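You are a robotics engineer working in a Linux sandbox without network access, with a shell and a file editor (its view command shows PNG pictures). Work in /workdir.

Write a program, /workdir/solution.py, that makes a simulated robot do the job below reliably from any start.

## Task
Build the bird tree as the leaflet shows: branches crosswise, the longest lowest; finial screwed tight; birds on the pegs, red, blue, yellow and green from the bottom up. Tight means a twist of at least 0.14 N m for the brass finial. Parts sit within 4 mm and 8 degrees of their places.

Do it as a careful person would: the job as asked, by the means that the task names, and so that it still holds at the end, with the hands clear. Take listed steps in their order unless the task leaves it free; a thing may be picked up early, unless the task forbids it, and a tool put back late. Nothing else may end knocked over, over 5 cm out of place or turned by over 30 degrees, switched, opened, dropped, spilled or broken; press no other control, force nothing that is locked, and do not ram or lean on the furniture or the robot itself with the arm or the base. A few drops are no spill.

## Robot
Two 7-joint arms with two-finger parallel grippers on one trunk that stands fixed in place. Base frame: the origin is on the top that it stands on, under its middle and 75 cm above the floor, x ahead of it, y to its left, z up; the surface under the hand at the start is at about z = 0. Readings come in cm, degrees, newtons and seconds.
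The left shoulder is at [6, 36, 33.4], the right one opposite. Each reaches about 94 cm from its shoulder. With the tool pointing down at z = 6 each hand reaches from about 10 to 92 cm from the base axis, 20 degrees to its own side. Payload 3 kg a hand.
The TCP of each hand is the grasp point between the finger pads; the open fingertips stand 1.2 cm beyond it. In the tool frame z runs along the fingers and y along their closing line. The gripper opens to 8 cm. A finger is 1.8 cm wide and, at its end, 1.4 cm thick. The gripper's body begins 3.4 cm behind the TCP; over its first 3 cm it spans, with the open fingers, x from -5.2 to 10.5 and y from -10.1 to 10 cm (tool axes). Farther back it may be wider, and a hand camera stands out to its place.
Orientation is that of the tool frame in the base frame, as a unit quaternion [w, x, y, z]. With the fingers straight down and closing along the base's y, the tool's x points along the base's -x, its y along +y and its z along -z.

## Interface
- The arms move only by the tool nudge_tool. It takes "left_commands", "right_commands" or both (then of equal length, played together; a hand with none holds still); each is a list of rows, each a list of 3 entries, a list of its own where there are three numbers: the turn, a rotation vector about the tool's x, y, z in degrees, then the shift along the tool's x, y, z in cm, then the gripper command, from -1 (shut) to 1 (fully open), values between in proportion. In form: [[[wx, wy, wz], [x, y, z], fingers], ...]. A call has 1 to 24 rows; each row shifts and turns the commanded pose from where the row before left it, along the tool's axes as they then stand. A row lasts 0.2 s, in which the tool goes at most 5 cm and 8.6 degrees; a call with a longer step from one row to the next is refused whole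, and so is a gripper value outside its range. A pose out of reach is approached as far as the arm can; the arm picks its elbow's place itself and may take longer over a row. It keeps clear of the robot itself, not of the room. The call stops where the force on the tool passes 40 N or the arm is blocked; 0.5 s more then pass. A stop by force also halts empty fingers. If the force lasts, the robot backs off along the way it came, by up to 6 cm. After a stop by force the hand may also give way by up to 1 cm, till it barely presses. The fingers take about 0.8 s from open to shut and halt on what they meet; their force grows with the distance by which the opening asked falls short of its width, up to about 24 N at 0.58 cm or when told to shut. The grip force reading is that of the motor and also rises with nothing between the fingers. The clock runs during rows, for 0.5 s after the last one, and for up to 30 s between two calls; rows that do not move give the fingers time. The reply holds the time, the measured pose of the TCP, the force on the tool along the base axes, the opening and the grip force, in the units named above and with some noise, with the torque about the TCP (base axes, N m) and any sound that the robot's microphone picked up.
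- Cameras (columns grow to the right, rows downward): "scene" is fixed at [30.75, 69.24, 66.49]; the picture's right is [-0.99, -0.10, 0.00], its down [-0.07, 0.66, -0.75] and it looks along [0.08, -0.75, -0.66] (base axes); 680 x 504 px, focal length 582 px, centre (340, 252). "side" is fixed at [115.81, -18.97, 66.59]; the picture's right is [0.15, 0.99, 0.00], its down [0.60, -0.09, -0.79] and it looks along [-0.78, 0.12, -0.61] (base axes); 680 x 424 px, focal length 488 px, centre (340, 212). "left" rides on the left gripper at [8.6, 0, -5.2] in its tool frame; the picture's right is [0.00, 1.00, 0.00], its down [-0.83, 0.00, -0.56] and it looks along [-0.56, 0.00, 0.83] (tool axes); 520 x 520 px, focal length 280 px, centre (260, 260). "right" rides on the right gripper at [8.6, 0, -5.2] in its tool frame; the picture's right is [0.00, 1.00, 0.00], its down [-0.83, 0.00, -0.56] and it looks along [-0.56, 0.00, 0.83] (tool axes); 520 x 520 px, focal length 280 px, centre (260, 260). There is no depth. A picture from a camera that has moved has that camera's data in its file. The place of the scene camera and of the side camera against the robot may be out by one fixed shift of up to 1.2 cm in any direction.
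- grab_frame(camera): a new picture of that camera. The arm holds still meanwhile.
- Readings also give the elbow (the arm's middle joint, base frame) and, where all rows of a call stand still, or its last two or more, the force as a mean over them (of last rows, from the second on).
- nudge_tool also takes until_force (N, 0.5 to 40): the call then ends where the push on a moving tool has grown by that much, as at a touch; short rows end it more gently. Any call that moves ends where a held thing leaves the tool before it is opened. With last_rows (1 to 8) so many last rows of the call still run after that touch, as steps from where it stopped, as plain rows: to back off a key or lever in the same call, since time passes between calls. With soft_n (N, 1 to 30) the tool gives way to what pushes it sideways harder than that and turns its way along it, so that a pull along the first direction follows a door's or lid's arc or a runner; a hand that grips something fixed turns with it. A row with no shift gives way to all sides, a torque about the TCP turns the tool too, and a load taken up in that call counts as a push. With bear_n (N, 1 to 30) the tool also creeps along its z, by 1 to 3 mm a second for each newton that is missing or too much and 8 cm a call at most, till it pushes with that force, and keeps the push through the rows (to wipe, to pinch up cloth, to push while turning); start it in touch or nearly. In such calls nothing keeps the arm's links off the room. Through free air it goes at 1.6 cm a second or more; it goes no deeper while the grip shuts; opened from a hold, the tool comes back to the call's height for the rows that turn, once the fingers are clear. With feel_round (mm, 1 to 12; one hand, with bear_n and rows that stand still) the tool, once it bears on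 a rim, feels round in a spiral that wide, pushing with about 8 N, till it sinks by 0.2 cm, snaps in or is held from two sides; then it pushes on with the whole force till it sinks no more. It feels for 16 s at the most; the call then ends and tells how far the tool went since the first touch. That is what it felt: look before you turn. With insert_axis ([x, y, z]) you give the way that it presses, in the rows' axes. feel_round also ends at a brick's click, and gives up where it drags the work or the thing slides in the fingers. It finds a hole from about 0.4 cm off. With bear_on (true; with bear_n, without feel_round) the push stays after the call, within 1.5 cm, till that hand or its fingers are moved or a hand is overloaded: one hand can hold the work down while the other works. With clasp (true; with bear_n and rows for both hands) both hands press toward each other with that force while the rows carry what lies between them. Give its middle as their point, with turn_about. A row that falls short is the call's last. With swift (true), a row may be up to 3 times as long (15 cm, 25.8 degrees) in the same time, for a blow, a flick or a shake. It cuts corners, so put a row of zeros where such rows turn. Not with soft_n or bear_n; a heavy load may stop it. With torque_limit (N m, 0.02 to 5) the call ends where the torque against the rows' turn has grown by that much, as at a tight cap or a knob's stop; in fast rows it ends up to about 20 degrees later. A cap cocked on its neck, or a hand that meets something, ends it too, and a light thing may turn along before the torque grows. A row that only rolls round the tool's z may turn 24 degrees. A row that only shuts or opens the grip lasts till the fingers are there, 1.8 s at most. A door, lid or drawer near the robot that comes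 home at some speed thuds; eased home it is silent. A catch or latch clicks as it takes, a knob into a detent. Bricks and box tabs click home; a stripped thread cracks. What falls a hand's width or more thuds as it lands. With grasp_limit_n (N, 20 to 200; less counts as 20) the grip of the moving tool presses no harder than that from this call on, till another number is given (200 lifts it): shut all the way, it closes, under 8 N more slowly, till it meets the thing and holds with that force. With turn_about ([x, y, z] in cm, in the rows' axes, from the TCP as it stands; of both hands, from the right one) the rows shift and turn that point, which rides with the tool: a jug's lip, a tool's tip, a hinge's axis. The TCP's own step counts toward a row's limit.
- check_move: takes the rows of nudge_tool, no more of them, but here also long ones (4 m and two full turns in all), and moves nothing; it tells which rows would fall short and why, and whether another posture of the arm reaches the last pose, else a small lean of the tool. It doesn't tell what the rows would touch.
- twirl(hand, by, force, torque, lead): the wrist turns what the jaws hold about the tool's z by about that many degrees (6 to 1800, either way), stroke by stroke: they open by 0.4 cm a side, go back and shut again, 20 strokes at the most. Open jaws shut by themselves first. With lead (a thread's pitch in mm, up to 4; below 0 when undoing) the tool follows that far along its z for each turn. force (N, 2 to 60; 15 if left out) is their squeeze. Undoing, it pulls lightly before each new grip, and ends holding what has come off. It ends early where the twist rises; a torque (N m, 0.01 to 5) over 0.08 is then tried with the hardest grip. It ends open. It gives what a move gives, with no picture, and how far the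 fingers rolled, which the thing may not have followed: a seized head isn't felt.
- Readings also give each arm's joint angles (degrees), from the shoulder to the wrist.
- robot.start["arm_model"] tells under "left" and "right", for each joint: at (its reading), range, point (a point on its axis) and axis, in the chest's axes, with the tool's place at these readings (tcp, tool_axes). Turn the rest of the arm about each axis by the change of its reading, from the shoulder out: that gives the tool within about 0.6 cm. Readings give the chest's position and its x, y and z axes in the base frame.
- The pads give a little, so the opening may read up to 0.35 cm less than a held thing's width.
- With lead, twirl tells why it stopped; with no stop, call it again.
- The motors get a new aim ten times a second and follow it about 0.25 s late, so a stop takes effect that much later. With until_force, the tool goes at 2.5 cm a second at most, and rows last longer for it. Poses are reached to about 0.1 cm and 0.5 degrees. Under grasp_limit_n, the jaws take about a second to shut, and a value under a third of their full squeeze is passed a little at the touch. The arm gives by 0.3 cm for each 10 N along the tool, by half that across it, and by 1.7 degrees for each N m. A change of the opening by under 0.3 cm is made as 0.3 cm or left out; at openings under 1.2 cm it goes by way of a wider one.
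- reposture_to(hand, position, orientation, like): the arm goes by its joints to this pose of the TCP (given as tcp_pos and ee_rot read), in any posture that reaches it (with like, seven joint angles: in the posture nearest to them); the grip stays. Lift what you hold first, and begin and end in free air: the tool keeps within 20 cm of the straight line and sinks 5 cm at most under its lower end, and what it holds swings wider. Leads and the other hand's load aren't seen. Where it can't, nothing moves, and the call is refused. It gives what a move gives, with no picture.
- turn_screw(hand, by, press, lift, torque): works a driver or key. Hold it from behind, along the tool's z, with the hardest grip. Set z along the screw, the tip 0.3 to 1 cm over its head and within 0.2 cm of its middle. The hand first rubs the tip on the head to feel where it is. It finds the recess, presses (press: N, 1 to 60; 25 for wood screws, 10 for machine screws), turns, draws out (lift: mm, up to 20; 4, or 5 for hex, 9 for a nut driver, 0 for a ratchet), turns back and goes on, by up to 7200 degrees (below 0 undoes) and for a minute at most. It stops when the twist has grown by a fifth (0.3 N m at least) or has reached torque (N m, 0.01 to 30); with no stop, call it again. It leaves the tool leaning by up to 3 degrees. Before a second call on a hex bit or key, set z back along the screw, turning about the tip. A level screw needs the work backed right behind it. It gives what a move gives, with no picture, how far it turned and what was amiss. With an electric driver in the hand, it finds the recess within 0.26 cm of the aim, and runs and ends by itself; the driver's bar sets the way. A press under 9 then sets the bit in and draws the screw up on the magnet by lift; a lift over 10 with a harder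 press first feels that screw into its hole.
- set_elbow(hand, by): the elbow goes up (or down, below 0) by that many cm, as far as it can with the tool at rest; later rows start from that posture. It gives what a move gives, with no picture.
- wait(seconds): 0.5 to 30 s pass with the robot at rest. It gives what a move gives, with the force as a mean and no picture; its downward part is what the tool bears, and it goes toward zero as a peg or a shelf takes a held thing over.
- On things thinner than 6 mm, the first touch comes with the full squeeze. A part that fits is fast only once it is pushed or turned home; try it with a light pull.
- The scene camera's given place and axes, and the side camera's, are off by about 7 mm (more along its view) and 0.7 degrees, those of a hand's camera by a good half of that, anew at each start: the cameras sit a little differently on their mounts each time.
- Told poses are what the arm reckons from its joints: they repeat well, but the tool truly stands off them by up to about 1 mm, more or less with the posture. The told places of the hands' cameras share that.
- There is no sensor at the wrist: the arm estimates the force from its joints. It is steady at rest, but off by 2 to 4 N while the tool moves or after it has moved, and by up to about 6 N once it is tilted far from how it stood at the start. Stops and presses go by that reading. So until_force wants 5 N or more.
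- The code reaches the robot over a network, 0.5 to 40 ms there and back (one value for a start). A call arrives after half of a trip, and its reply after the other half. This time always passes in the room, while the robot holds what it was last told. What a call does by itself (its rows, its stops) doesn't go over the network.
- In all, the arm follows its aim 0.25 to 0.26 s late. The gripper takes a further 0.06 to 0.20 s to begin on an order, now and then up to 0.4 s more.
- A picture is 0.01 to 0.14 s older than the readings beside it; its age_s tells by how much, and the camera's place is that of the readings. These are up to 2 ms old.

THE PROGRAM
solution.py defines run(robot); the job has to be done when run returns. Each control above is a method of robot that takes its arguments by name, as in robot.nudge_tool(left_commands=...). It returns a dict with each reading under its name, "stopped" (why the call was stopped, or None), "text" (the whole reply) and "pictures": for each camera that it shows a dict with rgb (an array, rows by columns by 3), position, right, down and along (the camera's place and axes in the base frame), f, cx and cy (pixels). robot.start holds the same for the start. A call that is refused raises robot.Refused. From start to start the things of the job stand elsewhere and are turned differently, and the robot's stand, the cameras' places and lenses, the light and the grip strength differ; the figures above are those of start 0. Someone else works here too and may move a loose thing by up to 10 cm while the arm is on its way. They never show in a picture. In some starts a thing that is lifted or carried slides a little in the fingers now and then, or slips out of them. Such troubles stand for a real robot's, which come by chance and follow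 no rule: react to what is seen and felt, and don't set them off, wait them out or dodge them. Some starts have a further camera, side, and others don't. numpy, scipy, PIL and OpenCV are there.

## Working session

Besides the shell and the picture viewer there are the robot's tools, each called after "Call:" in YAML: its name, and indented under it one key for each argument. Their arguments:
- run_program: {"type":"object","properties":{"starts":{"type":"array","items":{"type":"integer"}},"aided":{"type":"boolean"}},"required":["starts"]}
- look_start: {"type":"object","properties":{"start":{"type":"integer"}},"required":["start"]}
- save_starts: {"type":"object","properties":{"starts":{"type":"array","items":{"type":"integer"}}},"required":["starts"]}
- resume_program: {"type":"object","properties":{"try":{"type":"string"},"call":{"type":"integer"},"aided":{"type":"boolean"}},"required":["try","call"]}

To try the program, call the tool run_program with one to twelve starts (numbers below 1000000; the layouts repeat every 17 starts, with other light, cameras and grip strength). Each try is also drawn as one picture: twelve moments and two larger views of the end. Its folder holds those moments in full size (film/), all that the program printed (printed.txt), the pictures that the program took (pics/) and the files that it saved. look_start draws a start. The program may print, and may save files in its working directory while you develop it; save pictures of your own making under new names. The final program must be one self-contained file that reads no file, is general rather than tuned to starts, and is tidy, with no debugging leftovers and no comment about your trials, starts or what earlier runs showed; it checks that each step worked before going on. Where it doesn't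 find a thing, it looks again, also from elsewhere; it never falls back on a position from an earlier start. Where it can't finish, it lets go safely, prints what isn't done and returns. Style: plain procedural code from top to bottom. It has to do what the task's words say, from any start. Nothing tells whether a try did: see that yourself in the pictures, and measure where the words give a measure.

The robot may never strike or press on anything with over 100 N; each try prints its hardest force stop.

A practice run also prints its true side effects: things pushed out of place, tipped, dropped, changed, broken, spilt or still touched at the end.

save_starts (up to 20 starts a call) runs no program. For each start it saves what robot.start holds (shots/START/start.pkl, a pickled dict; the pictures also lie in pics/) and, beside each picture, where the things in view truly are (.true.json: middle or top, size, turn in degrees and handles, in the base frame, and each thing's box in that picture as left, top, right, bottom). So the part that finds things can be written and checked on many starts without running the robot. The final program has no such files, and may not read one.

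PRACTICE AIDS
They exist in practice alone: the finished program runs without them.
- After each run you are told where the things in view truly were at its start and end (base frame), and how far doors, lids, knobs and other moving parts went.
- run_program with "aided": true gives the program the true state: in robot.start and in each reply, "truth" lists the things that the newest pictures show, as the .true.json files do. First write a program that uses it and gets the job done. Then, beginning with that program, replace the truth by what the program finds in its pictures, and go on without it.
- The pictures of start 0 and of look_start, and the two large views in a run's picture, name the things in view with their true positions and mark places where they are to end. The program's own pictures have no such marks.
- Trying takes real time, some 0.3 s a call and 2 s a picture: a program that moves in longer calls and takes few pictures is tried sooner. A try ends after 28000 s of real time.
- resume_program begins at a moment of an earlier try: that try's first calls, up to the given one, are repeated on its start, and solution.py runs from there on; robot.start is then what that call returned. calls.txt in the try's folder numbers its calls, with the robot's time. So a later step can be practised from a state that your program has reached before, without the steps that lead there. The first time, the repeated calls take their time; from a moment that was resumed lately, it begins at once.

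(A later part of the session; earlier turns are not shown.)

```bash
cd /workdir; cat src/a_base.py src/b_shapes.py src/c_arm.py
```

```text
"""Builds the bird tree: stem, spacers and branches, finial, birds.

Lengths are in cm and angles in degrees. A pose is a 4 x 4 matrix in the base frame.
Each part is found by fitting its shape to the hand cameras' pictures, carried along
paths checked against a model of the table, and looked at again once it is in place.
"""
from itertools import product
from types import SimpleNamespace

import cv2
import numpy as np
from numpy.linalg import inv, norm
from scipy import ndimage
from scipy.sparse.csgraph import dijkstra
from scipy.spatial import ConvexHull
from scipy.spatial.transform import Rotation

HANDS = ("left", "right")
job = SimpleNamespace()


class Setback(Exception):
    """A step did not work as planned; the caller looks again and retries."""


class Failure(Exception):
    """The job cannot be finished."""


# ---------------------------------------------------------------- geometry

def shift(x=0.0, y=0.0, z=0.0):
    pose = np.eye(4)
    pose[:3, 3] = x, y, z
    return pose


def spin(vector):
    """The pose that turns by a rotation vector."""
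    pose = np.eye(4)
    pose[:3, :3] = Rotation.from_rotvec(vector, degrees=True).as_matrix()
    return pose


def turn(axis, angle):
    return spin([angle * (axis == name) for name in "xyz"])


def apply(pose, points):
    return points @ np.swapaxes(pose[..., :3, :3], -1, -2) + pose[..., None, :3, 3]


def moved(pose, offset):
    return shift(*offset) @ pose


def rotation_between(a, b):
    """The rotation vector from pose a to pose b, in a's axes."""
    relative = np.swapaxes(a[..., :3, :3], -1, -2) @ b[..., :3, :3]
    return Rotation.from_matrix(relative).as_rotvec(degrees=True)


def resembles(pose, others, distance):
    """Which of some poses lie within a distance of a pose and are turned much like it."""
    return (norm(rotation_between(pose, others), axis=1) < 20) & (norm((others - pose)[:, :3, 3], axis=1) < distance)


def heading_of(vector):
    return np.degrees(np.arctan2(vector[1], vector[0]))


def lean_of(pose):
    return np.degrees(np.arccos(np.clip(pose[..., 2, 2], -1, 1)))


def pointing(heading, tilt=0.0):
    """The tool's turn when its camera looks toward a heading; a positive tilt lowers the camera."""
    return turn("z", heading) @ turn("y", 180 - tilt)


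def block(low, high, frame=np.eye(4), rounding=0.0):
    """An obstacle: a box between two corners in a frame, with rounded edges."""
    low, high = np.array(low, float), np.array(high, float)
    return frame @ shift(*(low + high) / 2), (high - low) / 2 - rounding, rounding


def ball(centre, radius):
    return shift(*centre), np.zeros(3), radius


def skin(box, spacing):
    """Points spread over the faces of a box."""
    frame, half = box[0], box[1] + box[2]
    ticks = [np.linspace(-h, h, int(np.ceil(2 * h / spacing)) + 1) for h in half]
    points = np.array(list(product(*ticks)))
    return apply(frame, points[(np.abs(points) > half - 1e-6).any(1)])


def gaps(points, boxes):
    """The distance of each point to the nearest of some boxes, below zero inside one."""
    points = points.astype(np.float32)
    nearest = np.full(points.shape[:-1], 50, np.float32)
    for frame, half, rounding in boxes:
        frame = inv(frame).astype(np.float32)
        beyond = np.abs(points @ frame[:3, :3].T + frame[:3, 3]) - half.astype(np.float32)
        x, y, z = np.moveaxis(beyond, -1, 0)
        outside = np.sqrt(np.maximum(x, 0) ** 2 + np.maximum(y, 0) ** 2 + np.maximum(z, 0) ** 2)
        inside = np.minimum(np.maximum(np.maximum(x, y), z), 0)
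        nearest = np.minimum(nearest, outside + inside - rounding)
    return nearest


# ---------------------------------------------------------------- the shapes of the kit

BOARD_TOP, BOARD_HALF = 1.2, (13.5, 44.0)
BASE_TOP, BASE_HALF, STEM_FOOT = 4.0, 5.5, 1.8
STEM_WOOD, STEM_LENGTH = 19.2, 20.0
SPACER_HEIGHT, BRANCH_THICKNESS, PEG_HEIGHT = 3.2, 1.0, 0.85
BRANCH_LENGTHS = (23.0, 20.0, 15.0, 12.0)
BIRD_COLOURS, ROUND_KINDS = ("red", "blue", "yellow", "green"), ("spacer", "finial")


def lathe(profile, frame=np.eye(4), sides=20):
    """The corners of a turned piece, given as (radius, height) pairs."""
    angles = (np.arange(sides) + 0.5) * 2 * np.pi / sides
    return apply(frame, np.array([(r * np.cos(a), r * np.sin(a), z) for r, z in profile for a in angles]))


def egg(radii, frame, rings=11):
    angles = np.linspace(0.1, np.pi - 0.1, rings)
    return apply(frame, lathe(zip(np.sin(angles), np.cos(angles)), sides=2 * rings) * radii)


def brick(low, high, frame=np.eye(4)):
    return apply(frame, np.array(list(product(*zip(low, high))), float))


def square(half, z):
    return lathe([(half * np.sqrt(2), z)], sides=4)


def edge_samples(start, end, facing, other_facing, piece):
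    length = norm(end - start)
    count = int(np.ceil(length / (0.25 + 0.02 * length)))
    return [(*(start + (end - start) * (k + 0.5) / count), *((end - start) / count), *facing, *other_facing, piece)
            for k in range(count)]


def make_shape(pieces, rims=(), stressed=(), bore=0.0, **more):
    """A shape of convex pieces, with points along their edges and along the rims of its holes.

    The edges of the stressed pieces count for more in a fit.
    """
    planes, samples = [], []
    for piece, corners in enumerate(pieces):
        hull = ConvexHull(corners)
        planes.append(np.unique(hull.equations.round(4), axis=0))
        for face, side in product(range(len(hull.simplices)), range(3)):
            other = hull.neighbors[face, side]
            facing, other_facing = hull.equations[[face, other], :3]
            if other > face and facing @ other_facing < 0.9999:
                samples += edge_samples(*corners[np.delete(hull.simplices[face], side)], facing, other_facing, piece)
    for corners, up in rims:
        for start, end in zip(corners, np.roll(corners, 1, 0)):
            samples += edge_samples(start, end, (0, 0, up), (0, 0, up), -1)
    samples = np.array(samples)
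    keep = np.ones(len(samples), bool)
    for (piece, walls), sign in product(enumerate(planes), (0.03, -0.03)):
        beside = samples[:, :3] + sign * (samples[:, 6:9] - samples[:, 9:12])
        keep &= (samples[:, 12] == piece) | (samples[:, 12] < 0) | ((beside @ walls[:, :3].T + walls[:, 3]).max(1) > 0)
    point, run, facing, other_facing, piece = np.split(samples[keep], [3, 6, 9, 12], 1)
    crease = ((facing * other_facing).sum(1) < 0.6) | (piece[:, 0] < 0)
    return SimpleNamespace(pieces=pieces, corners=np.vstack(pieces), planes=planes, point=point, run=run, facing=facing,
                           other_facing=other_facing, piece=piece[:, 0], crease=crease,
                           stress=np.where(np.isin(piece[:, 0], stressed), 5, 1), bore=bore, **more)


def base_shape():
    return make_shape([brick((-BASE_HALF, -BASE_HALF, BASE_TOP - 0.01), (BASE_HALF, BASE_HALF, BASE_TOP))],
                      [(square(0.63, BASE_TOP), 1)], middle=np.array([0, 0, BASE_TOP]), outline=(BASE_HALF, BASE_HALF))


def stem_shape():
    """Its frame is at the lower end, z along it."""
    wood = brick((-0.58, -0.58, 0.02), (0.58, 0.58, STEM_WOOD - 0.02))
    stud = lathe([(0.25, STEM_WOOD), (0.25, STEM_LENGTH)], sides=12)
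    return make_shape([wood, stud], stressed=[1], middle=np.array([0, 0, 9.6]), outline=(9.0, 0.65),
                      boxes=[block((-0.6, -0.6, 0), (0.6, 0.6, STEM_LENGTH))])


def spacer_shape():
    return make_shape([lathe([(1.5, 0), (1.5, SPACER_HEIGHT)])],
                      [(lathe([(0.93, 0)]), -1), (lathe([(0.93, SPACER_HEIGHT)]), 1)], bore=0.93,
                      middle=np.array([0, 0, 1.6]), outline=(0, 1.6),
                      boxes=[block((-1.5, -1.5, -0.1), (1.5, 1.5, 3.3), rounding=0.9)])


def branch_shape(length):
    """Its frame is under the hub, x along it."""
    half, top = length / 2, BRANCH_THICKNESS
    corners = [shift(x * (half - 0.6), y * 0.3) for x, y in product((-1, 1), repeat=2)]
    pegs = [shift(side * (half - 1.1), 0, top) for side in (-1, 1)]
    pieces = [np.vstack([lathe([(0.59, 0.02), (0.59, top - 0.02)], corner, 16) for corner in corners]),
              brick((-1.39, -1.39, 0.02), (1.39, 1.39, top - 0.02))]
    pieces += [lathe([(0.18, 0), (0.18, PEG_HEIGHT - 0.15), (0.08, PEG_HEIGHT)], peg, 12) for peg in pegs]
    boxes = [block((-half, -0.9, 0), (half, 0.9, top)), block((-1.4, -1.4, 0), (1.4, 1.4, top))]
    boxes += [block((-0.25, -0.25, 0), (0.25, 0.25, PEG_HEIGHT), peg) for peg in pegs]
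    return make_shape(pieces, [(square(0.65, top), 1), (square(0.65, 0), -1)], [2, 3], middle=np.array([0, 0, 0.5]),
                      outline=(half - 0.9, 0.95), boxes=boxes, pegs=pegs)


def finial_shape():
    return make_shape([lathe([(1.21, 0), (1.21, 1.58), (0.62, 2.54), (0.02, 3.03)], sides=24)],
                      middle=np.array([0, 0, 1.2]), outline=(0, 1.25),
                      boxes=[block((-1.25, -1.25, -0.2), (1.25, 1.25, 3.0), rounding=0.9)])


def bird_shape():
    """Its frame is under the foot, x where the beak points."""
    tail = (0, -0.52, -0.13), (1.6, 0.52, 0.13), shift(-2.1, 0, 2.21) @ turn("y", 35)
    body = [(1.4 * np.sqrt(1 - ((z - 1.1) / 1.7) ** 2), z) for z in np.arange(0, 2.8, 0.3)]
    pieces = [lathe(body, sides=24), egg((0.87, 0.87, 0.88), shift(0.3, 0, 2.84), 13), brick(*tail),
              lathe([(0.27, -0.6), (0.01, 0)], shift(1.78, 0, 2.85) @ turn("y", 90), 10)]
    pieces += [egg((0.96, 0.22, 0.61), shift(-0.19, side * 1.26, 1.41) @ turn("y", 22), 9) for side in (-1, 1)]
    boxes = [block((-1.4, -1.4, -0.25), (1.4, 1.4, 2.6), rounding=1.25), ball((0.3, 0, 2.84), 0.87), block(*tail)]
    return make_shape(pieces, middle=np.array([0, 0, 1.5]), outline=(0, 1.45), boxes=boxes)


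def kit():
    """All parts in the order in which they go on, each with the level of the tree that it belongs to."""
    def part(name, kind, shape, level):
        return SimpleNamespace(name=name, kind=kind, shape=shape, level=level, pose=None, hand=None, built=False,
                               cramped=False, last_place=job.site[:3, 3])

    spacer, bird = spacer_shape(), bird_shape()
    parts = [part("stem", "stem", stem_shape(), 0)]
    for level, length in enumerate(BRANCH_LENGTHS):
        parts += [part("spacer %d" % (level + 1), "spacer", spacer, level),
                  part("%d cm branch" % length, "branch", branch_shape(length), level)]
    parts.append(part("finial", "finial", finial_shape(), 4))
    for (level, colour), which in product(enumerate(BIRD_COLOURS), ("first", "second")):
        parts.append(part("%s %s bird" % (which, colour), colour, bird, level))
    return parts


def furniture(site):
    """The board, the base between its cleats, and the two rests for the stem."""
    (x, y), half, cleat = BOARD_HALF, BASE_HALF, BASE_HALF + 1
    return [block((-x, -y, -1), (x, y, BOARD_TOP), site), block((-half, -half, 0), (half, half, BASE_TOP), site),
            block((-cleat, -2.8, 0), (cleat, 2.8, 2.3), site), block((-2.8, -cleat, 0), (2.8, cleat, 2.3), site),
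            block((-12.6, -33.5, 0), (-9, -32.5, 1.9), site), block((-12.6, -20.9, 0), (-9, -19.9, 1.9), site)]


def part_boxes(part, pose):
    return [(pose @ frame, half, rounding) for frame, half, rounding in part.shape.boxes]


# ---------------------------------------------------------------- the robot's body

CAMERA_MOUNT = shift(8.64, 0, -5.2) @ turn("y", -34.2) @ turn("z", 90)
EASY_POSTURE = np.array([0, 10, 0, 110, 0, 65, -45.0])
POSTURE_WEIGHTS = np.array([0.2, 0.2, 1.0, 0.1, 0.4, 0.2, 0.1])
ARM_RADII = np.array([7.5, 8.5, 7, 7, 4.5, 4.5, 6.5, 6, 6, 5.5, 6.5])


def tool_pose(hand):
    w, x, y, z = job.now[hand + "_ee_rot"]
    return shift(*job.now[hand + "_tcp_pos"]) @ spin(Rotation.from_quat([x, y, z, w]).as_rotvec(degrees=True))


def posture(hand):
    return np.array(job.now[hand + "_joint angles"], float)


def finger_boxes(opening):
    near = opening / 2
    return [block((-0.9, near, -1.2), (0.9, near + 1.4, 1.2), turn("z", side)) for side in (0, 180)] + \
           [block((-1.05, near + 0.4, -3.6), (1.05, near + 2.7, -1.2), turn("z", side)) for side in (0, 180)]


def hand_boxes(hand):
    """The gripper's body with its camera and the wrist's last link, in the tool frame."""
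    return [block((-2.0, -10.2, -11.5), (2.0, 10.2, -3.4)),
            block((-5.2, -1.7, -8.2), (-2.0, 1.7, -4.4)),
            block((-1.4, -1.4, -2.8), (1.4, 1.4, 0.1), CAMERA_MOUNT),
            block((0, -0.6, -0.6), (6.5, 0.6, 0.6), shift(2, 0, -9.7) @ turn("y", -26)),
            block((-3.2, -3.5, -10.5), (3.2, 3.5, -8.5)),
            block((-4.4, -4.4, -16), (4.4, 10, -10.4), turn("z", 0 if hand == "left" else 180))]


def finger_points(opening):
    return np.vstack([skin(box, 0.4) for box in finger_boxes(opening)])


def body_points(hand):
    return np.vstack([skin(box, 1.0 if k == 5 else 0.65) for k, box in enumerate(hand_boxes(hand))])


def arm_axes(hand, postures):
    """Points on the joint axes, their directions and the tool's pose, for many postures."""
    model = job.robot.start["arm_model"][hand]
    frame = np.tile(job.chest, (len(postures), 1, 1))
    points, axes = [], []
    for point, axis, change in zip(np.array(model["point"]), np.array(model["axis"]), (postures - model["at"]).T):
        points.append(frame[:, :3, :3] @ point + frame[:, :3, 3])
        axes.append(frame[:, :3, :3] @ axis)
        step = np.tile(np.eye(4), (len(postures), 1, 1))
        step[:, :3, :3] = Rotation.from_rotvec(np.outer(change, axis), degrees=True).as_matrix()
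        step[:, :3, 3] = point - step[:, :3, :3] @ point
        frame = frame @ step
    tool = shift(*model["tcp"])
    tool[:3, :3] = np.transpose(model["tool_axes"])
    return np.stack(points, 1), np.stack(axes, 1), frame @ tool


def arm_balls(hand, postures):
    """Centres of the balls that cover an arm from the upper arm to the wrist, and the tool's pose.

    The arms mirror each other, so the strut of each forearm passes its wrist on the inner side.
    """
    points, axes, tool = arm_axes(hand, postures)
    upper, elbow, wrist = points[:, 2], points[:, 3], points[:, 4]
    back = axes[:, 4] * np.sign(((elbow - wrist) * axes[:, 4]).sum(1, keepdims=True))
    strut = wrist + (-7.5 if hand == "left" else 7.5) * axes[:, 5]
    behind = tool[:, :3, 3] - 19.5 * tool[:, :3, 2]
    centres = [upper, elbow, wrist + 32 * back, wrist + 23 * back, strut + 16 * back, strut + 8 * back,
               strut, wrist, (wrist + behind) / 2, behind, behind - 5 * tool[:, :3, 2]]
    return np.stack(centres, 1), tool


def solve_arm(hand, goals, postures, relax=False):
    """Postures that reach the goals, from given ones on, and their ease: 1 is ample, below 0 is out of reach."""
    low, high = np.transpose(job.robot.start["arm_model"][hand]["range"])
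    postures = np.array(postures, float)
    rounds = 45 if relax else 14
    for count in range(rounds):
        points, axes, tool = arm_axes(hand, postures)
        twist = np.radians(np.einsum("nij,nj->ni", tool[:, :3, :3], rotation_between(tool, goals)))
        error = np.hstack([(goals[:, :3, 3] - tool[:, :3, 3]) / 30, twist])
        jacobian = np.concatenate([np.cross(axes, tool[:, None, :3, 3] - points) / 30, axes], 2)
        undo = jacobian @ inv(np.swapaxes(jacobian, 1, 2) @ jacobian + 0.003 * np.eye(6))
        step = np.degrees(np.einsum("nij,nj->ni", undo, error))
        if relax and count < rounds - 10:
            pull = 0.3 * POSTURE_WEIGHTS * (EASY_POSTURE - postures)
            pull += np.maximum(low + 28 - postures, 0) - np.maximum(postures - high + 28, 0)
            step += pull - np.einsum("nij,nkj,nk->ni", undo, jacobian, pull)
        postures += step * np.minimum(1, 25 / (np.abs(step).max(1, keepdims=True) + 1e-9))
        if relax:
            postures[:, 6] = (postures[:, 6] - EASY_POSTURE[6] + 180) % 360 - 180 + EASY_POSTURE[6]
        postures[:, :6] = np.clip(postures[:, :6], low[:6], high[:6])
    agility = np.linalg.svd(jacobian, compute_uv=False)[:, -1]
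    leeway = np.minimum(postures - low, high - postures).min(1)
    return postures, np.where(norm(error, axis=1) < 0.004, np.minimum((agility - 0.08) / 0.08, (leeway - 2) / 10), -1)


def best_postures(hand, goals, least_ease=0.5, steps=()):
    """For each goal an easy, free posture near the present one, and its cost (infinite if there is none).

    From that posture the tool can also make some steps along its own axes.
    """
    now = posture(hand)
    seeds = np.array([now, EASY_POSTURE, EASY_POSTURE + (0, 0, 0, 0, 80, 0, 0), EASY_POSTURE - (0, 0, 0, 0, 80, 0, 0)])
    repeated = np.repeat(goals, len(seeds), 0)
    postures, ease = solve_arm(hand, repeated, np.tile(seeds, (len(goals), 1)), relax=True)
    good = (ease > least_ease) & (arm_gap(hand, postures) > 1 + 2 * least_ease)
    for step in steps:
        if good.any():
            stepped, stepped_ease = solve_arm(hand, repeated[good] @ shift(*step), postures[good])
            ease[good] = np.minimum(ease[good], stepped_ease)
            good[good] = (stepped_ease > least_ease) & (arm_gap(hand, stepped) > 1 + least_ease)
    cost = np.sqrt(((postures - EASY_POSTURE) ** 2) @ POSTURE_WEIGHTS) / 60 + np.abs(postures - now).max(1) / 200
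    cost = np.where(good, cost + 3 * np.maximum(1 - ease, 0), np.inf).reshape(len(goals), -1)
    return postures.reshape(len(goals), -1, 7)[np.arange(len(goals)), cost.argmin(1)], cost.min(1)


def can_slide_to(hand, tools):
    """Whether an arm gets to each of some poses near by without taking up another posture."""
    return solve_arm(hand, tools, np.tile(posture(hand), (len(tools), 1)))[1] > 0.1


# ---------------------------------------------------------------- what is in the way

def obstacles(hand, without=None):
    """All that a hand must keep clear of: first the ground, then the robot, the leaflet and the parts.

    A hand that waits for its turn will find the other arm at rest.
    """
    other = HANDS[hand == "left"]
    centres, tool = arm_balls(other, (posture(other) if hand == job.moving else job.rest[other])[None])
    boxes = job.ground + job.fixed + job.unseen + job.leaflet
    boxes += [ball(centre, radius + 1) for centre, radius in zip(centres[0], ARM_RADII)]
    boxes += [(tool[0] @ frame, half, 1.0) for frame, half, _ in hand_boxes(other) + finger_boxes(8)]
    for part in job.parts:
        if part.pose is not None and part.hand != hand and part is not without:
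            boxes += part_boxes(part, tool[0] @ part.in_hand if part.hand else part.pose)
    return boxes


def clustered(points):
    """Points in equally long groups that each lie close together, with the groups' centres and radii."""
    cell = np.unique(np.floor(points / 3.5), axis=0, return_inverse=True)[1].ravel()
    groups = [points[cell == k] for k in range(cell.max() + 1)]
    groups = np.array([np.resize(group[first:first + 24], (24, 3))
                       for group in groups for first in range(0, len(group), 24)])
    centres = (groups.min(1) + groups.max(1)) / 2
    return groups, centres, norm(groups - centres[:, None], axis=2).max(1)


def least_gap(poses, cloud, boxes):
    """For each pose, the least distance from a clustered cloud that rides on it to some boxes, 3 at most."""
    groups, centres, radii = cloud
    least, placed, middle = np.full(len(poses), 3.0), apply(poses, centres), centres.mean(0)
    reach, middles = (norm(centres - middle, axis=1) + radii).max(), apply(poses, middle[None])[:, 0]
    for box in boxes:
        near = np.flatnonzero((gaps(middles, [box]) - reach < least) & (least > -0.3))
        if len(near):
            gap = gaps(placed[near], [box])
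            least[near] = np.minimum(least[near], (gap + radii).min(1))
            pose, group = np.nonzero((gap - radii < least[near, None]) & (least[near, None] > -0.3))
            np.minimum.at(least, near[pose], gaps(apply(poses[near[pose]], groups[group]), [box]).min(1))
    return least


def arm_gap(hand, postures):
    return (gaps(arm_balls(hand, postures)[0], obstacles(hand)) - ARM_RADII).min(1)


def carried_cloud(hand):
    """The hand as it is, with what it holds, as points in the tool frame."""
    points = [job.body[hand][0].reshape(-1, 3), finger_points(job.now[hand + "_width"])]
    for part in job.parts:
        if part.hand == hand:
            points += [skin(box, 0.8) for box in part_boxes(part, part.in_hand)]
    return clustered(np.unique(np.vstack(points), axis=0))


def room_around(hand, tools):
    """The room that a hand, its load and its arm have at some poses near by; below zero out of reach."""
    postures, ease = solve_arm(hand, tools, np.tile(posture(hand), (len(tools), 1)))
    room = np.minimum(least_gap(tools, carried_cloud(hand), obstacles(hand)), arm_gap(hand, postures))
    return np.where(ease > -0.5, room, -1)


# ---------------------------------------------------------------- moving

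def call(control, **arguments):
    reply = getattr(job.robot, control)(**arguments)
    job.now = {**job.now, **reply}
    return reply


def slide(hand, goal, pace=4.0, **options):
    """Moves the tool straight to a pose, by at most pace cm a row; tells why it stopped early, if so."""
    tool = job.aim[hand]
    way, twist = goal[:3, 3] - tool[:3, 3], rotation_between(tool, goal)
    count = int(max(1, np.ceil(norm(way) / pace), np.ceil(norm(twist) / 7)))
    rows = []
    for _ in range(count):
        rows.append([(twist / count).tolist(), (way @ tool[:3, :3] / count).tolist(), job.grip[hand]])
        tool = tool @ spin(twist / count)
    rows.append([[0, 0, 0], [0, 0, 0], job.grip[hand]])
    for first in range(0, count, 24):
        reply = call("nudge_tool", **{hand + "_commands": rows[first:first + 24]}, **options)
        job.aim[hand] = tool_pose(hand)
        if reply["stopped"]:
            return reply["stopped"]
        if "out of reach" in reply["text"]:
            raise Setback("the %s arm fell short" % hand)
    job.aim[hand] = goal
    return None


def set_opening(hand, opening):
    job.grip[hand] = float(np.clip(opening / 4 - 1, -1, 1))
    call("nudge_tool", **{hand + "_commands": [[[0, 0, 0], [0, 0, 0], job.grip[hand]]]})
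    return job.now[hand + "_width"]


def leg_is_free(hand, start, end, cloud, boxes, margin):
    """Whether the straight way between two postures keeps a margin; it may begin and end closer to things."""
    tools = arm_axes(hand, np.linspace(start, end, 9))[2]
    length = norm(np.diff(apply(tools, cloud[1]), axis=0), axis=2).max(1).sum()
    count = int(length / 1.5) + 3
    centres, tools = arm_balls(hand, np.linspace(start, end, count))
    line = np.linspace(tools[0, :3, 3], tools[-1, :3, 3], count)
    if norm(tools[:, :3, 3] - line, axis=1).max() > 17 or tools[:, 2, 3].min() < line[:, 2].min() - 3.5:
        return False
    gap = np.minimum(least_gap(tools, cloud, boxes), (gaps(centres, boxes) - ARM_RADII).min(1))
    gone = np.linspace(0, length, count)
    wanted = np.minimum(gap[0] - 0.15 + 0.12 * gone, gap[-1] - 0.15 + 0.12 * gone[::-1])
    return (gap >= np.minimum(wanted, margin)).all()


def detours(hand, start):
    """A posture and others above, behind and beside it, through which a way may lead."""
    tool = arm_axes(hand, start[None])[2][0]
    home = job.chest[:3, 3] + job.robot.start["arm_model"][hand]["point"][0] - tool[:3, 3]
    home *= (1, 1, 0) / norm(home[:2])
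    offsets = [(0, 0, rise) - back * tool[:3, 2] + inward * home
               for rise, back, inward in [(5, 0, 0), (0, 7, 0), (11, 0, 0), (8, 8, 0), (18, 0, 0), (18, 0, 10),
                                          (26, 0, 5), (34, 0, 12), (22, 0, -10)]]
    offsets += [(job.site @ turn("z", angle))[:3, 0] * 7 + (0, 0, 1) for angle in range(0, 360, 45)]
    postures, ease = solve_arm(hand, np.array([moved(tool, offset) for offset in offsets]), [start] * len(offsets))
    return np.vstack([start, postures[ease > 0.2]])


def find_way(hand, start, end, margin):
    """The shortest free chain of postures between two, or None."""
    cloud, boxes = carried_cloud(hand), obstacles(hand)
    stops = np.vstack([job.rest[hand], *(detours(hand, around) for around in (start, end, (start + end) / 2))])
    roomy = np.minimum(least_gap(arm_axes(hand, stops)[2], cloud, boxes), arm_gap(hand, stops)) > 1
    stops = np.vstack([start, end, stops[roomy]])
    lengths, free = np.abs(stops[:, None] - stops).max(2) + 10, np.eye(len(stops), dtype=bool)
    while True:
        onward = dijkstra(lengths, indices=1, return_predecessors=True)[1]
        if onward[0] < 0:
            return None
        chain = [0]
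        while chain[-1] != 1:
            chain.append(onward[chain[-1]])
        for a, b in zip(chain, chain[1:]):
            free[a, b] = free[a, b] or leg_is_free(hand, stops[a], stops[b], cloud, boxes, margin)
            if not free[a, b]:
                lengths[a, b] = lengths[b, a] = np.inf
                break
        else:
            return stops[chain[1:]]


def reposture(hand, pose, like):
    """Takes the arm by its joints to a pose; false if the robot refuses."""
    x, y, z, w = Rotation.from_matrix(pose[:3, :3]).as_quat()
    try:
        stopped = call("reposture_to", hand=hand, position=pose[:3, 3].tolist(), orientation=[w, x, y, z],
                       like=like.tolist())["stopped"]
    except job.robot.Refused:
        return False
    job.aim[hand] = tool_pose(hand) if stopped else pose
    if stopped:
        raise Setback(stopped)
    return True


def travel(hand, goal, end):
    """Takes the arm through free air to a pose, which it reaches in a given posture; a refused leg is halved."""
    job.moving = hand
    for margin in (1.8, 0.9):
        way = find_way(hand, posture(hand), end, margin)
        if way is not None:
            break
    else:
        raise Setback("no free way for the %s arm" % hand)
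    for stop, pose in zip(way, [*arm_axes(hand, way)[2][:-1], goal]):
        if not reposture(hand, pose, stop):
            halfway = (posture(hand) + stop) / 2
            if not (reposture(hand, arm_axes(hand, halfway[None])[2][0], halfway) and reposture(hand, pose, stop)):
                raise Setback("the %s arm refused a move" % hand)


def go_to(hand, pose, steps):
    """Takes the tool to the first of some steps off a pose, in a posture from which it can slide to all of them."""
    park(HANDS[hand == "left"])
    job.tried, goal = (hand, pose), pose @ shift(*steps[0])
    end, cost = best_postures(hand, pose[None], 0, steps)
    if np.isinf(cost[0]):
        raise Setback("it is out of the %s arm's reach" % hand)
    travel(hand, goal, solve_arm(hand, goal[None], end)[0][0])


def rest_pose(hand):
    return shift(38, 42 if hand == "left" else -42, 44) @ pointing(0)


def park(hand):
    if np.abs(posture(hand) - job.rest[hand]).max() > 8:
        travel(hand, rest_pose(hand), job.rest[hand])


def wake_up(robot):
    vars(job).clear()
    job.robot, job.now = robot, dict(robot.start)
    job.chest = shift(*robot.start["chest position"])
    job.chest[:3, :3] = np.transpose(robot.start["chest axes"])
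    job.aim = {hand: tool_pose(hand) for hand in HANDS}
    job.grip = {hand: job.now[hand + "_width"] / 4 - 1 for hand in HANDS}
    job.lens, job.cast = {hand: np.eye(4) for hand in HANDS}, {}
    job.body = {hand: clustered(body_points(hand)) for hand in HANDS}
    job.rest = {hand: solve_arm(hand, rest_pose(hand)[None], [EASY_POSTURE], relax=True)[0][0] for hand in HANDS}
    job.ground = [block((-200, -200, -50), (200, 200, 0))]
    job.fixed = [block((-8, -4, -5), (4, 4, 120), rounding=3), block((-6, -6, -5), (6, 6, 11), rounding=5),
                 block((-14, -3.2, 7), (8, 3.2, 12.5))]
    for side in (-36, 36):
        job.fixed += [block((-10, side - 9, -9), (14, side + 9, 30), rounding=8), ball((6, side, 33), 12)]
    job.parts, job.leaflet, job.unseen, job.failed, job.moving, job.tried = [], [], [], [], None, None
```

```bash
cd /workdir; cat src/h_plan.py
```

```text
# ---------------------------------------------------------------- where each part belongs

JAW_ROOM, LOOK_BACK, AIM_BACK, STEP_ASIDE, HOVER, LONGEST_SLIDE, APART = 0.6, 7.0, 4.0, 1.5, 1.5, 7.0, 10.0
SHALLOW, DEAD_END = 5.0, 30.0
DRAG = 1.0  # Tightening the finial turns the branches back by this much.


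def mate_of(part):
    """The thing that a part goes into or onto."""
    if part.kind in BIRD_COLOURS:
        return [other for other in job.parts if other.kind == "branch"][part.level]
    return job.base if part.kind == "stem" else job.parts[0]


def seats(part):
    """The poses in which a part is in its place, and how far above them it begins to go on."""
    mate, quarters = mate_of(part).pose, [turn("z", angle) for angle in range(0, 360, 90)]
    if part.kind == "stem":
        return mate @ shift(z=STEM_FOOT) @ np.array(quarters), BASE_TOP - STEM_FOOT
    forward = turn("z", heading_of(job.site[:, 0]) - heading_of(mate[:, 0]))
    if part.kind in BIRD_COLOURS:
        pegs = [mate @ peg @ forward for peg in mate_of(part).shape.pegs]
        perched = [other.pose for other in job.parts if other.kind == part.kind and other.built and other is not part]
        return np.array([peg for peg in pegs if all(norm((peg - pose)[:3, 3]) > 4 for pose in perched)]), PEG_HEIGHT
    height = BASE_TOP - STEM_FOOT + part.level * (SPACER_HEIGHT + BRANCH_THICKNESS)
    turns = [turn("z", angle) for angle in range(0, 360, 15)]
    if part.kind == "finial":
        height = STEM_WOOD
    elif part.kind == "branch":
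        height += SPACER_HEIGHT
        turns = [forward @ turn("z", DRAG) @ about for about in quarters[1 - part.level % 2::2]]
    else:
        turns = turns[::2] + [about @ shift(z=SPACER_HEIGHT) @ turn("x", 180) for about in turns[::2]]
    return mate @ shift(z=height) @ np.array(turns), STEM_LENGTH - height


# ---------------------------------------------------------------- choosing a grasp

def stem_grasps():
    """Each grasp is: how the part turns as the jaws close, the tool's pose on it then, its width there and a cost."""
    heights, pitches = (1.5, 4, 7, 10, 13, 16, 18), range(-120, -50, 10)
    for roll, z, side, pitch, back in product(range(-14, 15, 7), heights, range(0, 360, 90), pitches, (0.2, 0.5, 0.8)):
        yield (turn("z", roll), shift(z=z) @ pointing(side, pitch) @ shift(z=-back), 1.18,
               abs(roll) / 25 + abs(z - 10) / 10 + abs(pitch + 70) / 60 + back + SHALLOW * (abs(z - 10) > 4))


def branch_grasps(shape):
    """By the hub or across an arm, from above or below; over an arm's faces when it lies on its side; or by a peg."""
    spots = [x for x in (0, -3.2, 3.2, -4.5, 4.5, -6.5, 6.5) if abs(x) < shape.outline[0]]
    holds = [(shift(x, 0, z), 1.8 if x else 2.8, abs(x) / 4 + z - 1.4) for x in spots for z in (1.4, 1.7)]
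    holds += [(shift(z=BRANCH_THICKNESS) @ turn("x", 180) @ hold, width, cost + SHALLOW) for hold, width, cost in holds]
    holds += [(shift(x, 0, 0.5) @ turn("x", side) @ shift(z=z), 1.0, abs(x) / 4 + z + 1)
              for x in (-3.2, 3.2) for side in (-90, 90) for z in (0, 0.6, 1.2)]
    for roll, (hold, width, cost), side, pitch in product((0, -9, 9, -18, 18), holds, (0, 180), range(-50, 40, 10)):
        yield shift(z=0.5) @ turn("x", roll) @ shift(z=-0.5), hold @ pointing(side, pitch), width, cost + abs(roll) / 22
    for peg, side in product(shape.pegs, range(45, 405, 45)):
        yield np.eye(4), peg @ shift(z=1.55) @ pointing(side), 0.36, SHALLOW + 2 * abs(np.cos(np.radians(side)))


def round_grasps(width, holds, step):
    """Across the axis, at some heights on it and with the tool drawn back by some way."""
    for (z, back), side, pitch in product(holds, np.arange(0, 360, step), np.arange(-180, 180, 7.5)):
        yield (np.eye(4), shift(z=z) @ pointing(side, pitch) @ shift(z=-back), width,
               back / 2 + abs(z - holds[0][0]) / 3 + SHALLOW * (back > 1))


def end_grasps(length):
    """From end to end, for a part that lies against something."""
    for side, flip, pitch, back in product(range(0, 360, 15), (0, 180), (-30, 0, 20), (0.1, 0.6)):
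        across = shift(z=length / 2) @ turn("z", side) @ turn("x", 90)
        yield np.eye(4), across @ pointing(flip, pitch) @ shift(z=-back), length, SHALLOW + 0.5


def bird_grasps(shape):
    """By the body where the fingers miss the tail, from tail to breast, or by the head."""
    body = list(round_grasps(2.75, [(1.1, 0.35), (1.1, 0.7), (1.4, 0.45), (0.65, 0.1), (1.1, 1.15), (0.65, 1.15)], 7.5))
    tail = clustered(skin(shape.boxes[2], 0.2))
    gap = least_gap(inv(np.array([grasp[1] for grasp in body])), tail, finger_boxes(2.75))
    yield from (grasp for grasp, room in zip(body, gap) if room > 0.08)
    offs, pitches = np.arange(-22.5, 23, 7.5), np.arange(-135, 136, 7.5)
    for off, flip, pitch, back in product(offs, (90, 270), pitches, (0, 0.4, 0.8)):
        lengthwise = shift(-0.4, 0, 1.85) @ turn("z", off) @ turn("y", -7)
        if back or abs(pitch) > 25:  # Taken deep from straight above, the tail rides up off the pad.
            yield np.eye(4), lengthwise @ pointing(flip, pitch) @ shift(z=-back), 3.5, 1 + abs(off) / 12 + back
    for side, flip, pitch in product(range(-45, 46, 15), (0, 180), range(-30, 31, 15)):
        head = shift(0.3, 0, 2.84) @ pointing(side + flip, pitch)
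        yield np.eye(4), head @ shift(z=-0.75), 1.74, SHALLOW + 1 + abs(pitch) / 60
    yield from end_grasps(3.7)


def grasps_of(part):
    """A table of the grasps in which the hand is clear of the part itself.

    Those that cost SHALLOW or more are a last resort, for getting it out of a tight spot.
    """
    shape = part.shape
    if not hasattr(shape, "grasps"):
        if part.kind == "stem":
            found = stem_grasps()
        elif part.kind == "spacer":
            holds = [(1.6, 0.1), (2.2, 0.1), (1.0, 0.1), (1.6, 0.6), (2.2, 0.6), (1.6, 1.1)]
            found = [*round_grasps(3.0, holds, 30), *end_grasps(SPACER_HEIGHT)]
        elif part.kind == "finial":
            holds = [(0.8, 0.3), (0.8, 0.65), (1.35, 0.4), (0.8, 1.05), (0.8, 1.35), (1.5, 1.05)]
            found = round_grasps(2.42, holds, 15)
        else:
            found = branch_grasps(shape) if part.kind == "branch" else bird_grasps(shape)
        roll, tool, width, cost = map(np.array, zip(*found))
        clear = np.min([least_gap(tool, job.body[hand], shape.boxes) for hand in HANDS], 0) > 0.35
        shape.grasps = np.rec.fromarrays([roll @ tool, tool, width, cost], dtype=[
            ("taken", float, (4, 4)), ("held", float, (4, 4)), ("width", float), ("cost", float)])[clear]
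    return shape.grasps


def committed(part):
    """Whether a little less room and reach will do, as for a part that is in the hand or cannot be taken otherwise."""
    return part.hand is not None or part.cramped


def room_for(hand, part, tools, widths, steps):
    """The least room that the opened hand has at some poses, each shifted by some steps along its own axes.

    Below zero it has too little. The part that it works on is not in its way.
    """
    boxes, room, slack = obstacles(hand, part), np.full(len(tools), 2.0), 0.15 * committed(part)
    ground, things = boxes[:len(job.ground)], boxes[len(job.ground):]
    for width in np.unique(widths):
        fingers, body = clustered(finger_points(width + JAW_ROOM)), job.body[hand]
        pairs = (fingers, ground, 0.12, 20), (body, ground, 0.3, 2), (body, things, 0.6, 1), (fingers, things, 0.25, 2)
        for step, (cloud, near, margin, gain) in product(steps, pairs):
            some = np.flatnonzero((widths == width) & (room > 0))
            gap = least_gap(tools[some] @ shift(*step), cloud, near)
            room[some] = np.minimum(room[some], gain * (gap - margin + slack))
    return room


def sidesteps(back):
    """The least steps from a part to where the hand looks at it from either side."""
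    return [(0, side * STEP_ASIDE / (2 if job.due.cramped else 1), -back) for side in (-1, 1)]


def way_out(back):
    return [(0, 0, -z) for z in np.arange(0, back, 2)] + sidesteps(back)


def tightness(room):
    return np.where(room > 0, 0.35 / (np.abs(room) + 0.25), np.inf)


def with_reach(hand, part, tools, cost, back, *later):
    """Adds the cost of the arm's posture to those of tool poses, from which it slides on to some later ones.

    The cost is infinite out of reach, and after two failures there.
    """
    failures = sum((norm((tools - pose)[:, :3, 3], axis=1) < 3) & (norm((tools - pose)[:, :3, :3], axis=(1, 2)) < 0.45)
                   for who, pose in job.failed if who == hand)
    cost = cost + np.where(failures > 1, np.inf, 2 * failures)
    some = np.flatnonzero(np.isfinite(cost))
    if len(some):
        least_ease, grain = (0.1, 0.3) if committed(part) else (0.45, 1)
        keys = np.round(np.hstack([tools[some, :3, 3] / 2.5, tools[some, :3, :2].reshape(-1, 6) * 4]) / grain)
        _, first, alike = np.unique(keys + 0.0, axis=0, return_index=True, return_inverse=True)
        postures, effort = best_postures(hand, tools[some[first]], least_ease, sidesteps(back))
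        cost[some] += effort[alike.ravel()]
        postures = postures[alike.ravel()]
        for goals in [*(tools @ shift(*step) for step in sidesteps(back)), tools, *later]:
            some, postures = some[np.isfinite(cost[some])], postures[np.isfinite(cost[some])]
            if len(some):
                postures, ease = solve_arm(hand, goals[some], postures)
                cost[some[(ease < 0.6 * least_ease) | (arm_gap(hand, postures) < 1 + least_ease)]] = np.inf
    return cost


def ground_costs(hand, part, tools, widths):
    """What it costs to take up or put down a part with the tool at some poses."""
    cost = np.full(len(tools), np.inf)
    down = np.flatnonzero(tools[:, 2, 2] < -0.45)
    cost[down] = tightness(room_for(hand, part, tools[down], widths[down], way_out(LOOK_BACK))) + 1 + tools[down, 2, 2]
    return with_reach(hand, part, tools, cost, LOOK_BACK)


def raised(tools, seat, height):
    """Tool poses shifted along the way in which a part goes onto its seat."""
    tools = np.array(tools)
    tools[..., :3, 3] += np.multiply.outer(height, seat[:3, 2])
    return tools


def mount_costs(hand, part, held, widths):
    """For each way to hold a part and each of its seats: the cost, and how high above the seat it is let go."""
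    poses, entry = seats(part)
    tools = (poses @ held[:, None]).reshape(-1, 4, 4)
    keys = np.column_stack([tools[:, :3].reshape(-1, 12), np.repeat(widths, len(poses))]).round(2)
    _, first, alike = np.unique(keys + 0.0, axis=0, return_index=True, return_inverse=True)
    tools, widths = tools[first], np.repeat(widths, len(poses))[first]
    room, drop = np.where(tools[:, 2, 2] < 0.2, 2.5, -1.0), np.zeros(len(tools))
    if part.kind == "finial":
        on_seat = inv(poses[0]) @ tools
        room[(on_seat[:, 2, 2] > -0.9985) | (on_seat[:, 2, 3] > 2)] = -1  # Twirling needs a deep, straight hold.
    elif part.kind in BIRD_COLOURS:
        room[tools[:, 2, 0] < -0.3] = -1  # A low camera judges the distance to the peg poorly.
    some = np.flatnonzero(room > 0)
    room[some] = room_for(hand, part, raised(tools[some], poses[0], entry + HOVER), widths[some], way_out(AIM_BACK))
    cost = np.full(len(tools), np.inf)
    longest = min(LONGEST_SLIDE, max(entry - 3, 0))
    highest = {"spacer": longest, "branch": longest, "finial": 0.5}.get(part.kind, 0.0)
    for height in sorted({*np.arange(0, entry + 1, 1.0), highest})[::-1]:
        some = np.flatnonzero(room > 0)
        lowered = raised(tools[some], poses[0], height)
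        room[some] = np.minimum(room[some], room_for(hand, part, lowered, widths[some], [(0, 0, 0)]))
        if height <= highest:
            here = tightness(np.minimum(room[some], room_for(hand, part, lowered, widths[some], way_out(AIM_BACK)[1:])))
            better = here + 0.15 * height < cost[some]
            cost[some[better]], drop[some[better]] = here[better] + 0.15 * height, height
    cost += 0.8 * np.maximum(0.5 - tools[:, 2, 0], 0)
    hover, lowest = raised(tools, poses[0], entry + HOVER), raised(tools, poses[0], drop)
    cost = with_reach(hand, part, hover, cost, AIM_BACK, lowest, lowest @ shift(z=-AIM_BACK))
    return cost[alike].reshape(len(held), len(poses)), drop[alike].reshape(len(held), len(poses))


def free_spots(part):
    """Clear places on the board, well apart from each other, the roomiest first."""
    spots = np.array(table_spots((-9, -4, 0, 4, 10.5), range(-38, 39, 4))) + (0, 0, BOARD_TOP)
    room = gaps(spots[:, None] + [(0, 0, 2), (0, 0, 8)], obstacles("left", part)[2:]).min(1)
    merit = np.where(room > 4, np.minimum(room, 11) - norm(spots[:, :2] - (48, 0), axis=1) / 7, -np.inf)
    chosen = []
    while len(chosen) < 3 and np.isfinite(merit.max()):
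        chosen.append(spots[merit.argmax()])
        merit[norm(spots - chosen[-1], axis=1) < 9] = -np.inf
    return chosen


def ways_to_rest(part, upright):
    """Each way is: how the part comes to rest, how far it is tilted off that when let go, and how high.

    A part that is let go a little tilted rights itself. A lying bird may be rolled to get its tail out of the way.
    """
    if upright:
        tilts = {"stem": [], "branch": [0]}.get(part.kind, [0, -6, 6, -12, 12, -18, 18, -24, 24])
        return [(np.eye(4), tilt, 0.05) for tilt in tilts]
    rolls = (0, -27, 27) if part.kind in BIRD_COLOURS and lean_of(part.pose) > 60 else [0]
    attitude = moved(part.pose, -part.pose[:3, 3])
    return [(attitude @ turn("z", roll), 0, height) for roll in rolls for height in (0.1, 0.7)]


def resting_poses(part, spot, attitude):
    lowest = apply(attitude, part.shape.corners - part.shape.middle)[:, 2].min()
    turns = np.array([turn("z", angle) for angle in range(0, 360, 30)])
    return shift(*spot) @ shift(z=-lowest) @ turns @ attitude @ shift(*-part.shape.middle)


def useful_grasps(part, spot, attitude):
    """For each hand, the best grasps on a part that rests in the open, and what it costs to go on from them."""
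    key, pose = tuple(attitude[:3, :3].round(1).ravel()), resting_poses(part, np.array([150, 0, 0]), attitude)[0]
    if key not in job.worked_out:
        grasps = grasps_of(part)
        grasps = grasps[((pose @ grasps.taken)[:, 2, 2] < -0.6) & (grasps.cost < SHALLOW)]
        grasps = grasps[room_for("left", part, pose @ grasps.taken, grasps.width, [(0, 0, 0)]) > 0]
        job.worked_out[key] = []
        for hand in HANDS:
            cost = mount_costs(hand, part, grasps.held, grasps.width)[0].min(1, initial=np.inf)
            if lean_of(attitude) > 10:
                some = np.argsort(grasps.cost + 8 * grasps.held[:, 2, 2])[:30]
                righting = putting_costs(hand, part, grasps.held[some], grasps.width[some], spot, True)[0]
                cost[some] = np.minimum(cost[some], righting)
            best = np.argsort(cost + grasps.cost)[:min(25, np.isfinite(cost).sum())]
            job.worked_out[key].append((hand, grasps[best], (cost + grasps.cost)[best]))
    return job.worked_out[key]


def onward_costs(part, spot, attitude):
    """For each resting pose on a spot, what it costs to get the part from there onto its seat."""
    key, poses = (part.name, *attitude[:3, :3].round(1).ravel(), *spot.round()), resting_poses(part, spot, attitude)
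    if key not in job.worked_out:
        least = np.full(len(poses), DEAD_END if part is job.due else 0.0)
        for hand, grasps, cost in useful_grasps(part, spot, attitude) if part is job.due else []:
            tools = (poses[:, None] @ grasps.taken).reshape(-1, 4, 4)
            taking = ground_costs(hand, part, tools, np.tile(grasps.width, len(poses))).reshape(len(poses), len(grasps))
            least = np.minimum(least, (cost + taking).min(1, initial=np.inf))
        body = clustered(np.vstack([skin(box, 1) for box in part.shape.boxes]))
        job.worked_out[key] = np.where(least_gap(poses, body, obstacles("left", part)[2:]) > 1.5, least, np.inf)
    return job.worked_out[key]


def putting_costs(hand, part, held, widths, spot, upright):
    """For each way to hold a part: the least cost to leave it on a spot and go on from there, and the tool's pose."""
    best, chosen = np.full(len(held), np.inf), np.array(held)
    for attitude, tilt, height in ways_to_rest(part, upright):
        poses = resting_poses(part, spot, attitude)
        costs = onward_costs(part, spot, attitude) + abs(tilt) / 6 + 2 * height
        some = np.flatnonzero(best > 2 + costs.min())
        if len(some):
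            tools = poses[:, None] @ np.array([spin(tilt * tool[:3, 1]) @ tool for tool in held[some]])
            tools[..., 2, 3] += spot[2] + height - apply(tools[0] @ inv(held[some]), part.shape.corners)[..., 2].min(1)
            cost = ground_costs(hand, part, tools.reshape(-1, 4, 4), np.tile(widths[some], len(poses)))
            cost = cost.reshape(len(poses), -1) + costs[:, None]
            better = cost.min(0) < best[some]
            best[some[better]] = cost.min(0)[better]
            chosen[some[better]] = tools[cost.argmin(0), np.arange(len(some))][better]
    return best, chosen


def stopovers(part):
    """Where and whether upright to put a part down for a new grasp, the better choices first."""
    return [(spot, upright) for upright, spot in product((True, False), free_spots(part))]


def choose_grasp(part, hands, like=None):
    """The hand and grasp with which a loose part gets onto its seat, or else onto a spot from which it does.

    With like, only grasps that resemble that pose count.
    """
    options = []
    for hand in hands:
        grasps = grasps_of(part)
        if like is not None:
            tools = part.pose @ grasps.taken
            grasps = grasps[resembles(like, tools, 2.5) & can_slide_to(hand, tools)]
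        cost = ground_costs(hand, part, part.pose @ grasps.taken, grasps.width) + grasps.cost
        options.append((hand, grasps[np.isfinite(cost)], cost[np.isfinite(cost)]))
    best = (np.inf, None, None)
    for spot, upright in [(None, None)] * (part is job.due) + stopovers(part):
        for hand, grasps, cost in options:
            if spot is None:
                some = np.flatnonzero(grasps.cost < SHALLOW)
            else:
                some = np.argsort(cost + 5 * upright * np.maximum(grasps.held[:, 2, 2], -0.75))[:40]
            if len(some):
                grasps = grasps[some]
                cost = cost[some] + (mount_costs(hand, part, grasps.held, grasps.width)[0].min(1) if spot is None
                                     else putting_costs(hand, part, grasps.held, grasps.width, spot, upright)[0])
                best = min(best, (cost.min(), hand, grasps[cost.argmin()]), key=lambda option: option[0])
        if best[0] < DEAD_END:
            break
    return best[1:]


def can_take(part):
    grasps = grasps_of(part)
    return any(np.isfinite(ground_costs(hand, part, part.pose @ grasps.taken, grasps.width)).any() for hand in HANDS)


def next_to_take(part):
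    """A loose part itself, or else a neighbour that has to be moved out of its way first."""
    part.cramped = False
    if can_take(part):
        return part
    body = np.vstack([skin(box, 1) for box in part_boxes(part, part.pose)])
    loose = [other for other in job.parts if other is not part and other.pose is not None and not other.built]
    loose = sorted(loose, key=lambda other: gaps(body, part_boxes(other, other.pose)).min())[:3]
    for count, neighbour in enumerate(loose, 1):
        poses = [other.pose for other in loose[:count]]
        for other in loose[:count]:
            other.pose = None
        helps = can_take(part)
        for other, pose in zip(loose, poses):
            other.pose = pose
        if helps and can_take(neighbour):
            return neighbour
    part.cramped = True
    return part


def choose_meeting(part):
    """For passing a held branch on in free air: the giver's pose and posture, and the taker's pose on the branch."""
    giver, taker, held = part.hand, HANDS[part.hand == "left"], inv(part.in_hand)
    ways = product((35, 45, 55), (-25, 0, 25), (70, 90, 110), range(0, 360, 45), (0, 180))
    poses, holds = map(np.array, zip(*[
        (shift(x, 0, 45) @ turn("z", swing + (90 if taker == "left" else -90)) @ turn("y", lean) @ turn("z", about),
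         shift(-np.copysign(4.5, held[0, 3]), 0, 1.3) @ pointing(side)) for x, swing, lean, about, side in ways]))
    postures, cost = best_postures(giver, poses @ held, 0.3, [(0, 0, -APART)])
    cost += best_postures(taker, poses @ holds, 0.3, [(0, 0, -APART)])[1]
    if np.isinf(cost.min()):
        raise Setback("the hands cannot meet")
    return poses[cost.argmin()] @ held, postures[cost.argmin()], holds[cost.argmin()]


def choose_stopover(part):
    """The tool's pose for putting a held part down and whether it then stands; no pose if there is no room."""
    best = (np.inf, None, None)
    for spot, upright in stopovers(part):
        cost, tools = putting_costs(part.hand, part, inv(part.in_hand)[None], np.array([part.width]), spot, upright)
        best = min(best, (cost[0], tools[0], upright), key=lambda option: option[0])
        if best[0] < DEAD_END:
            break
    return best[1:]
```

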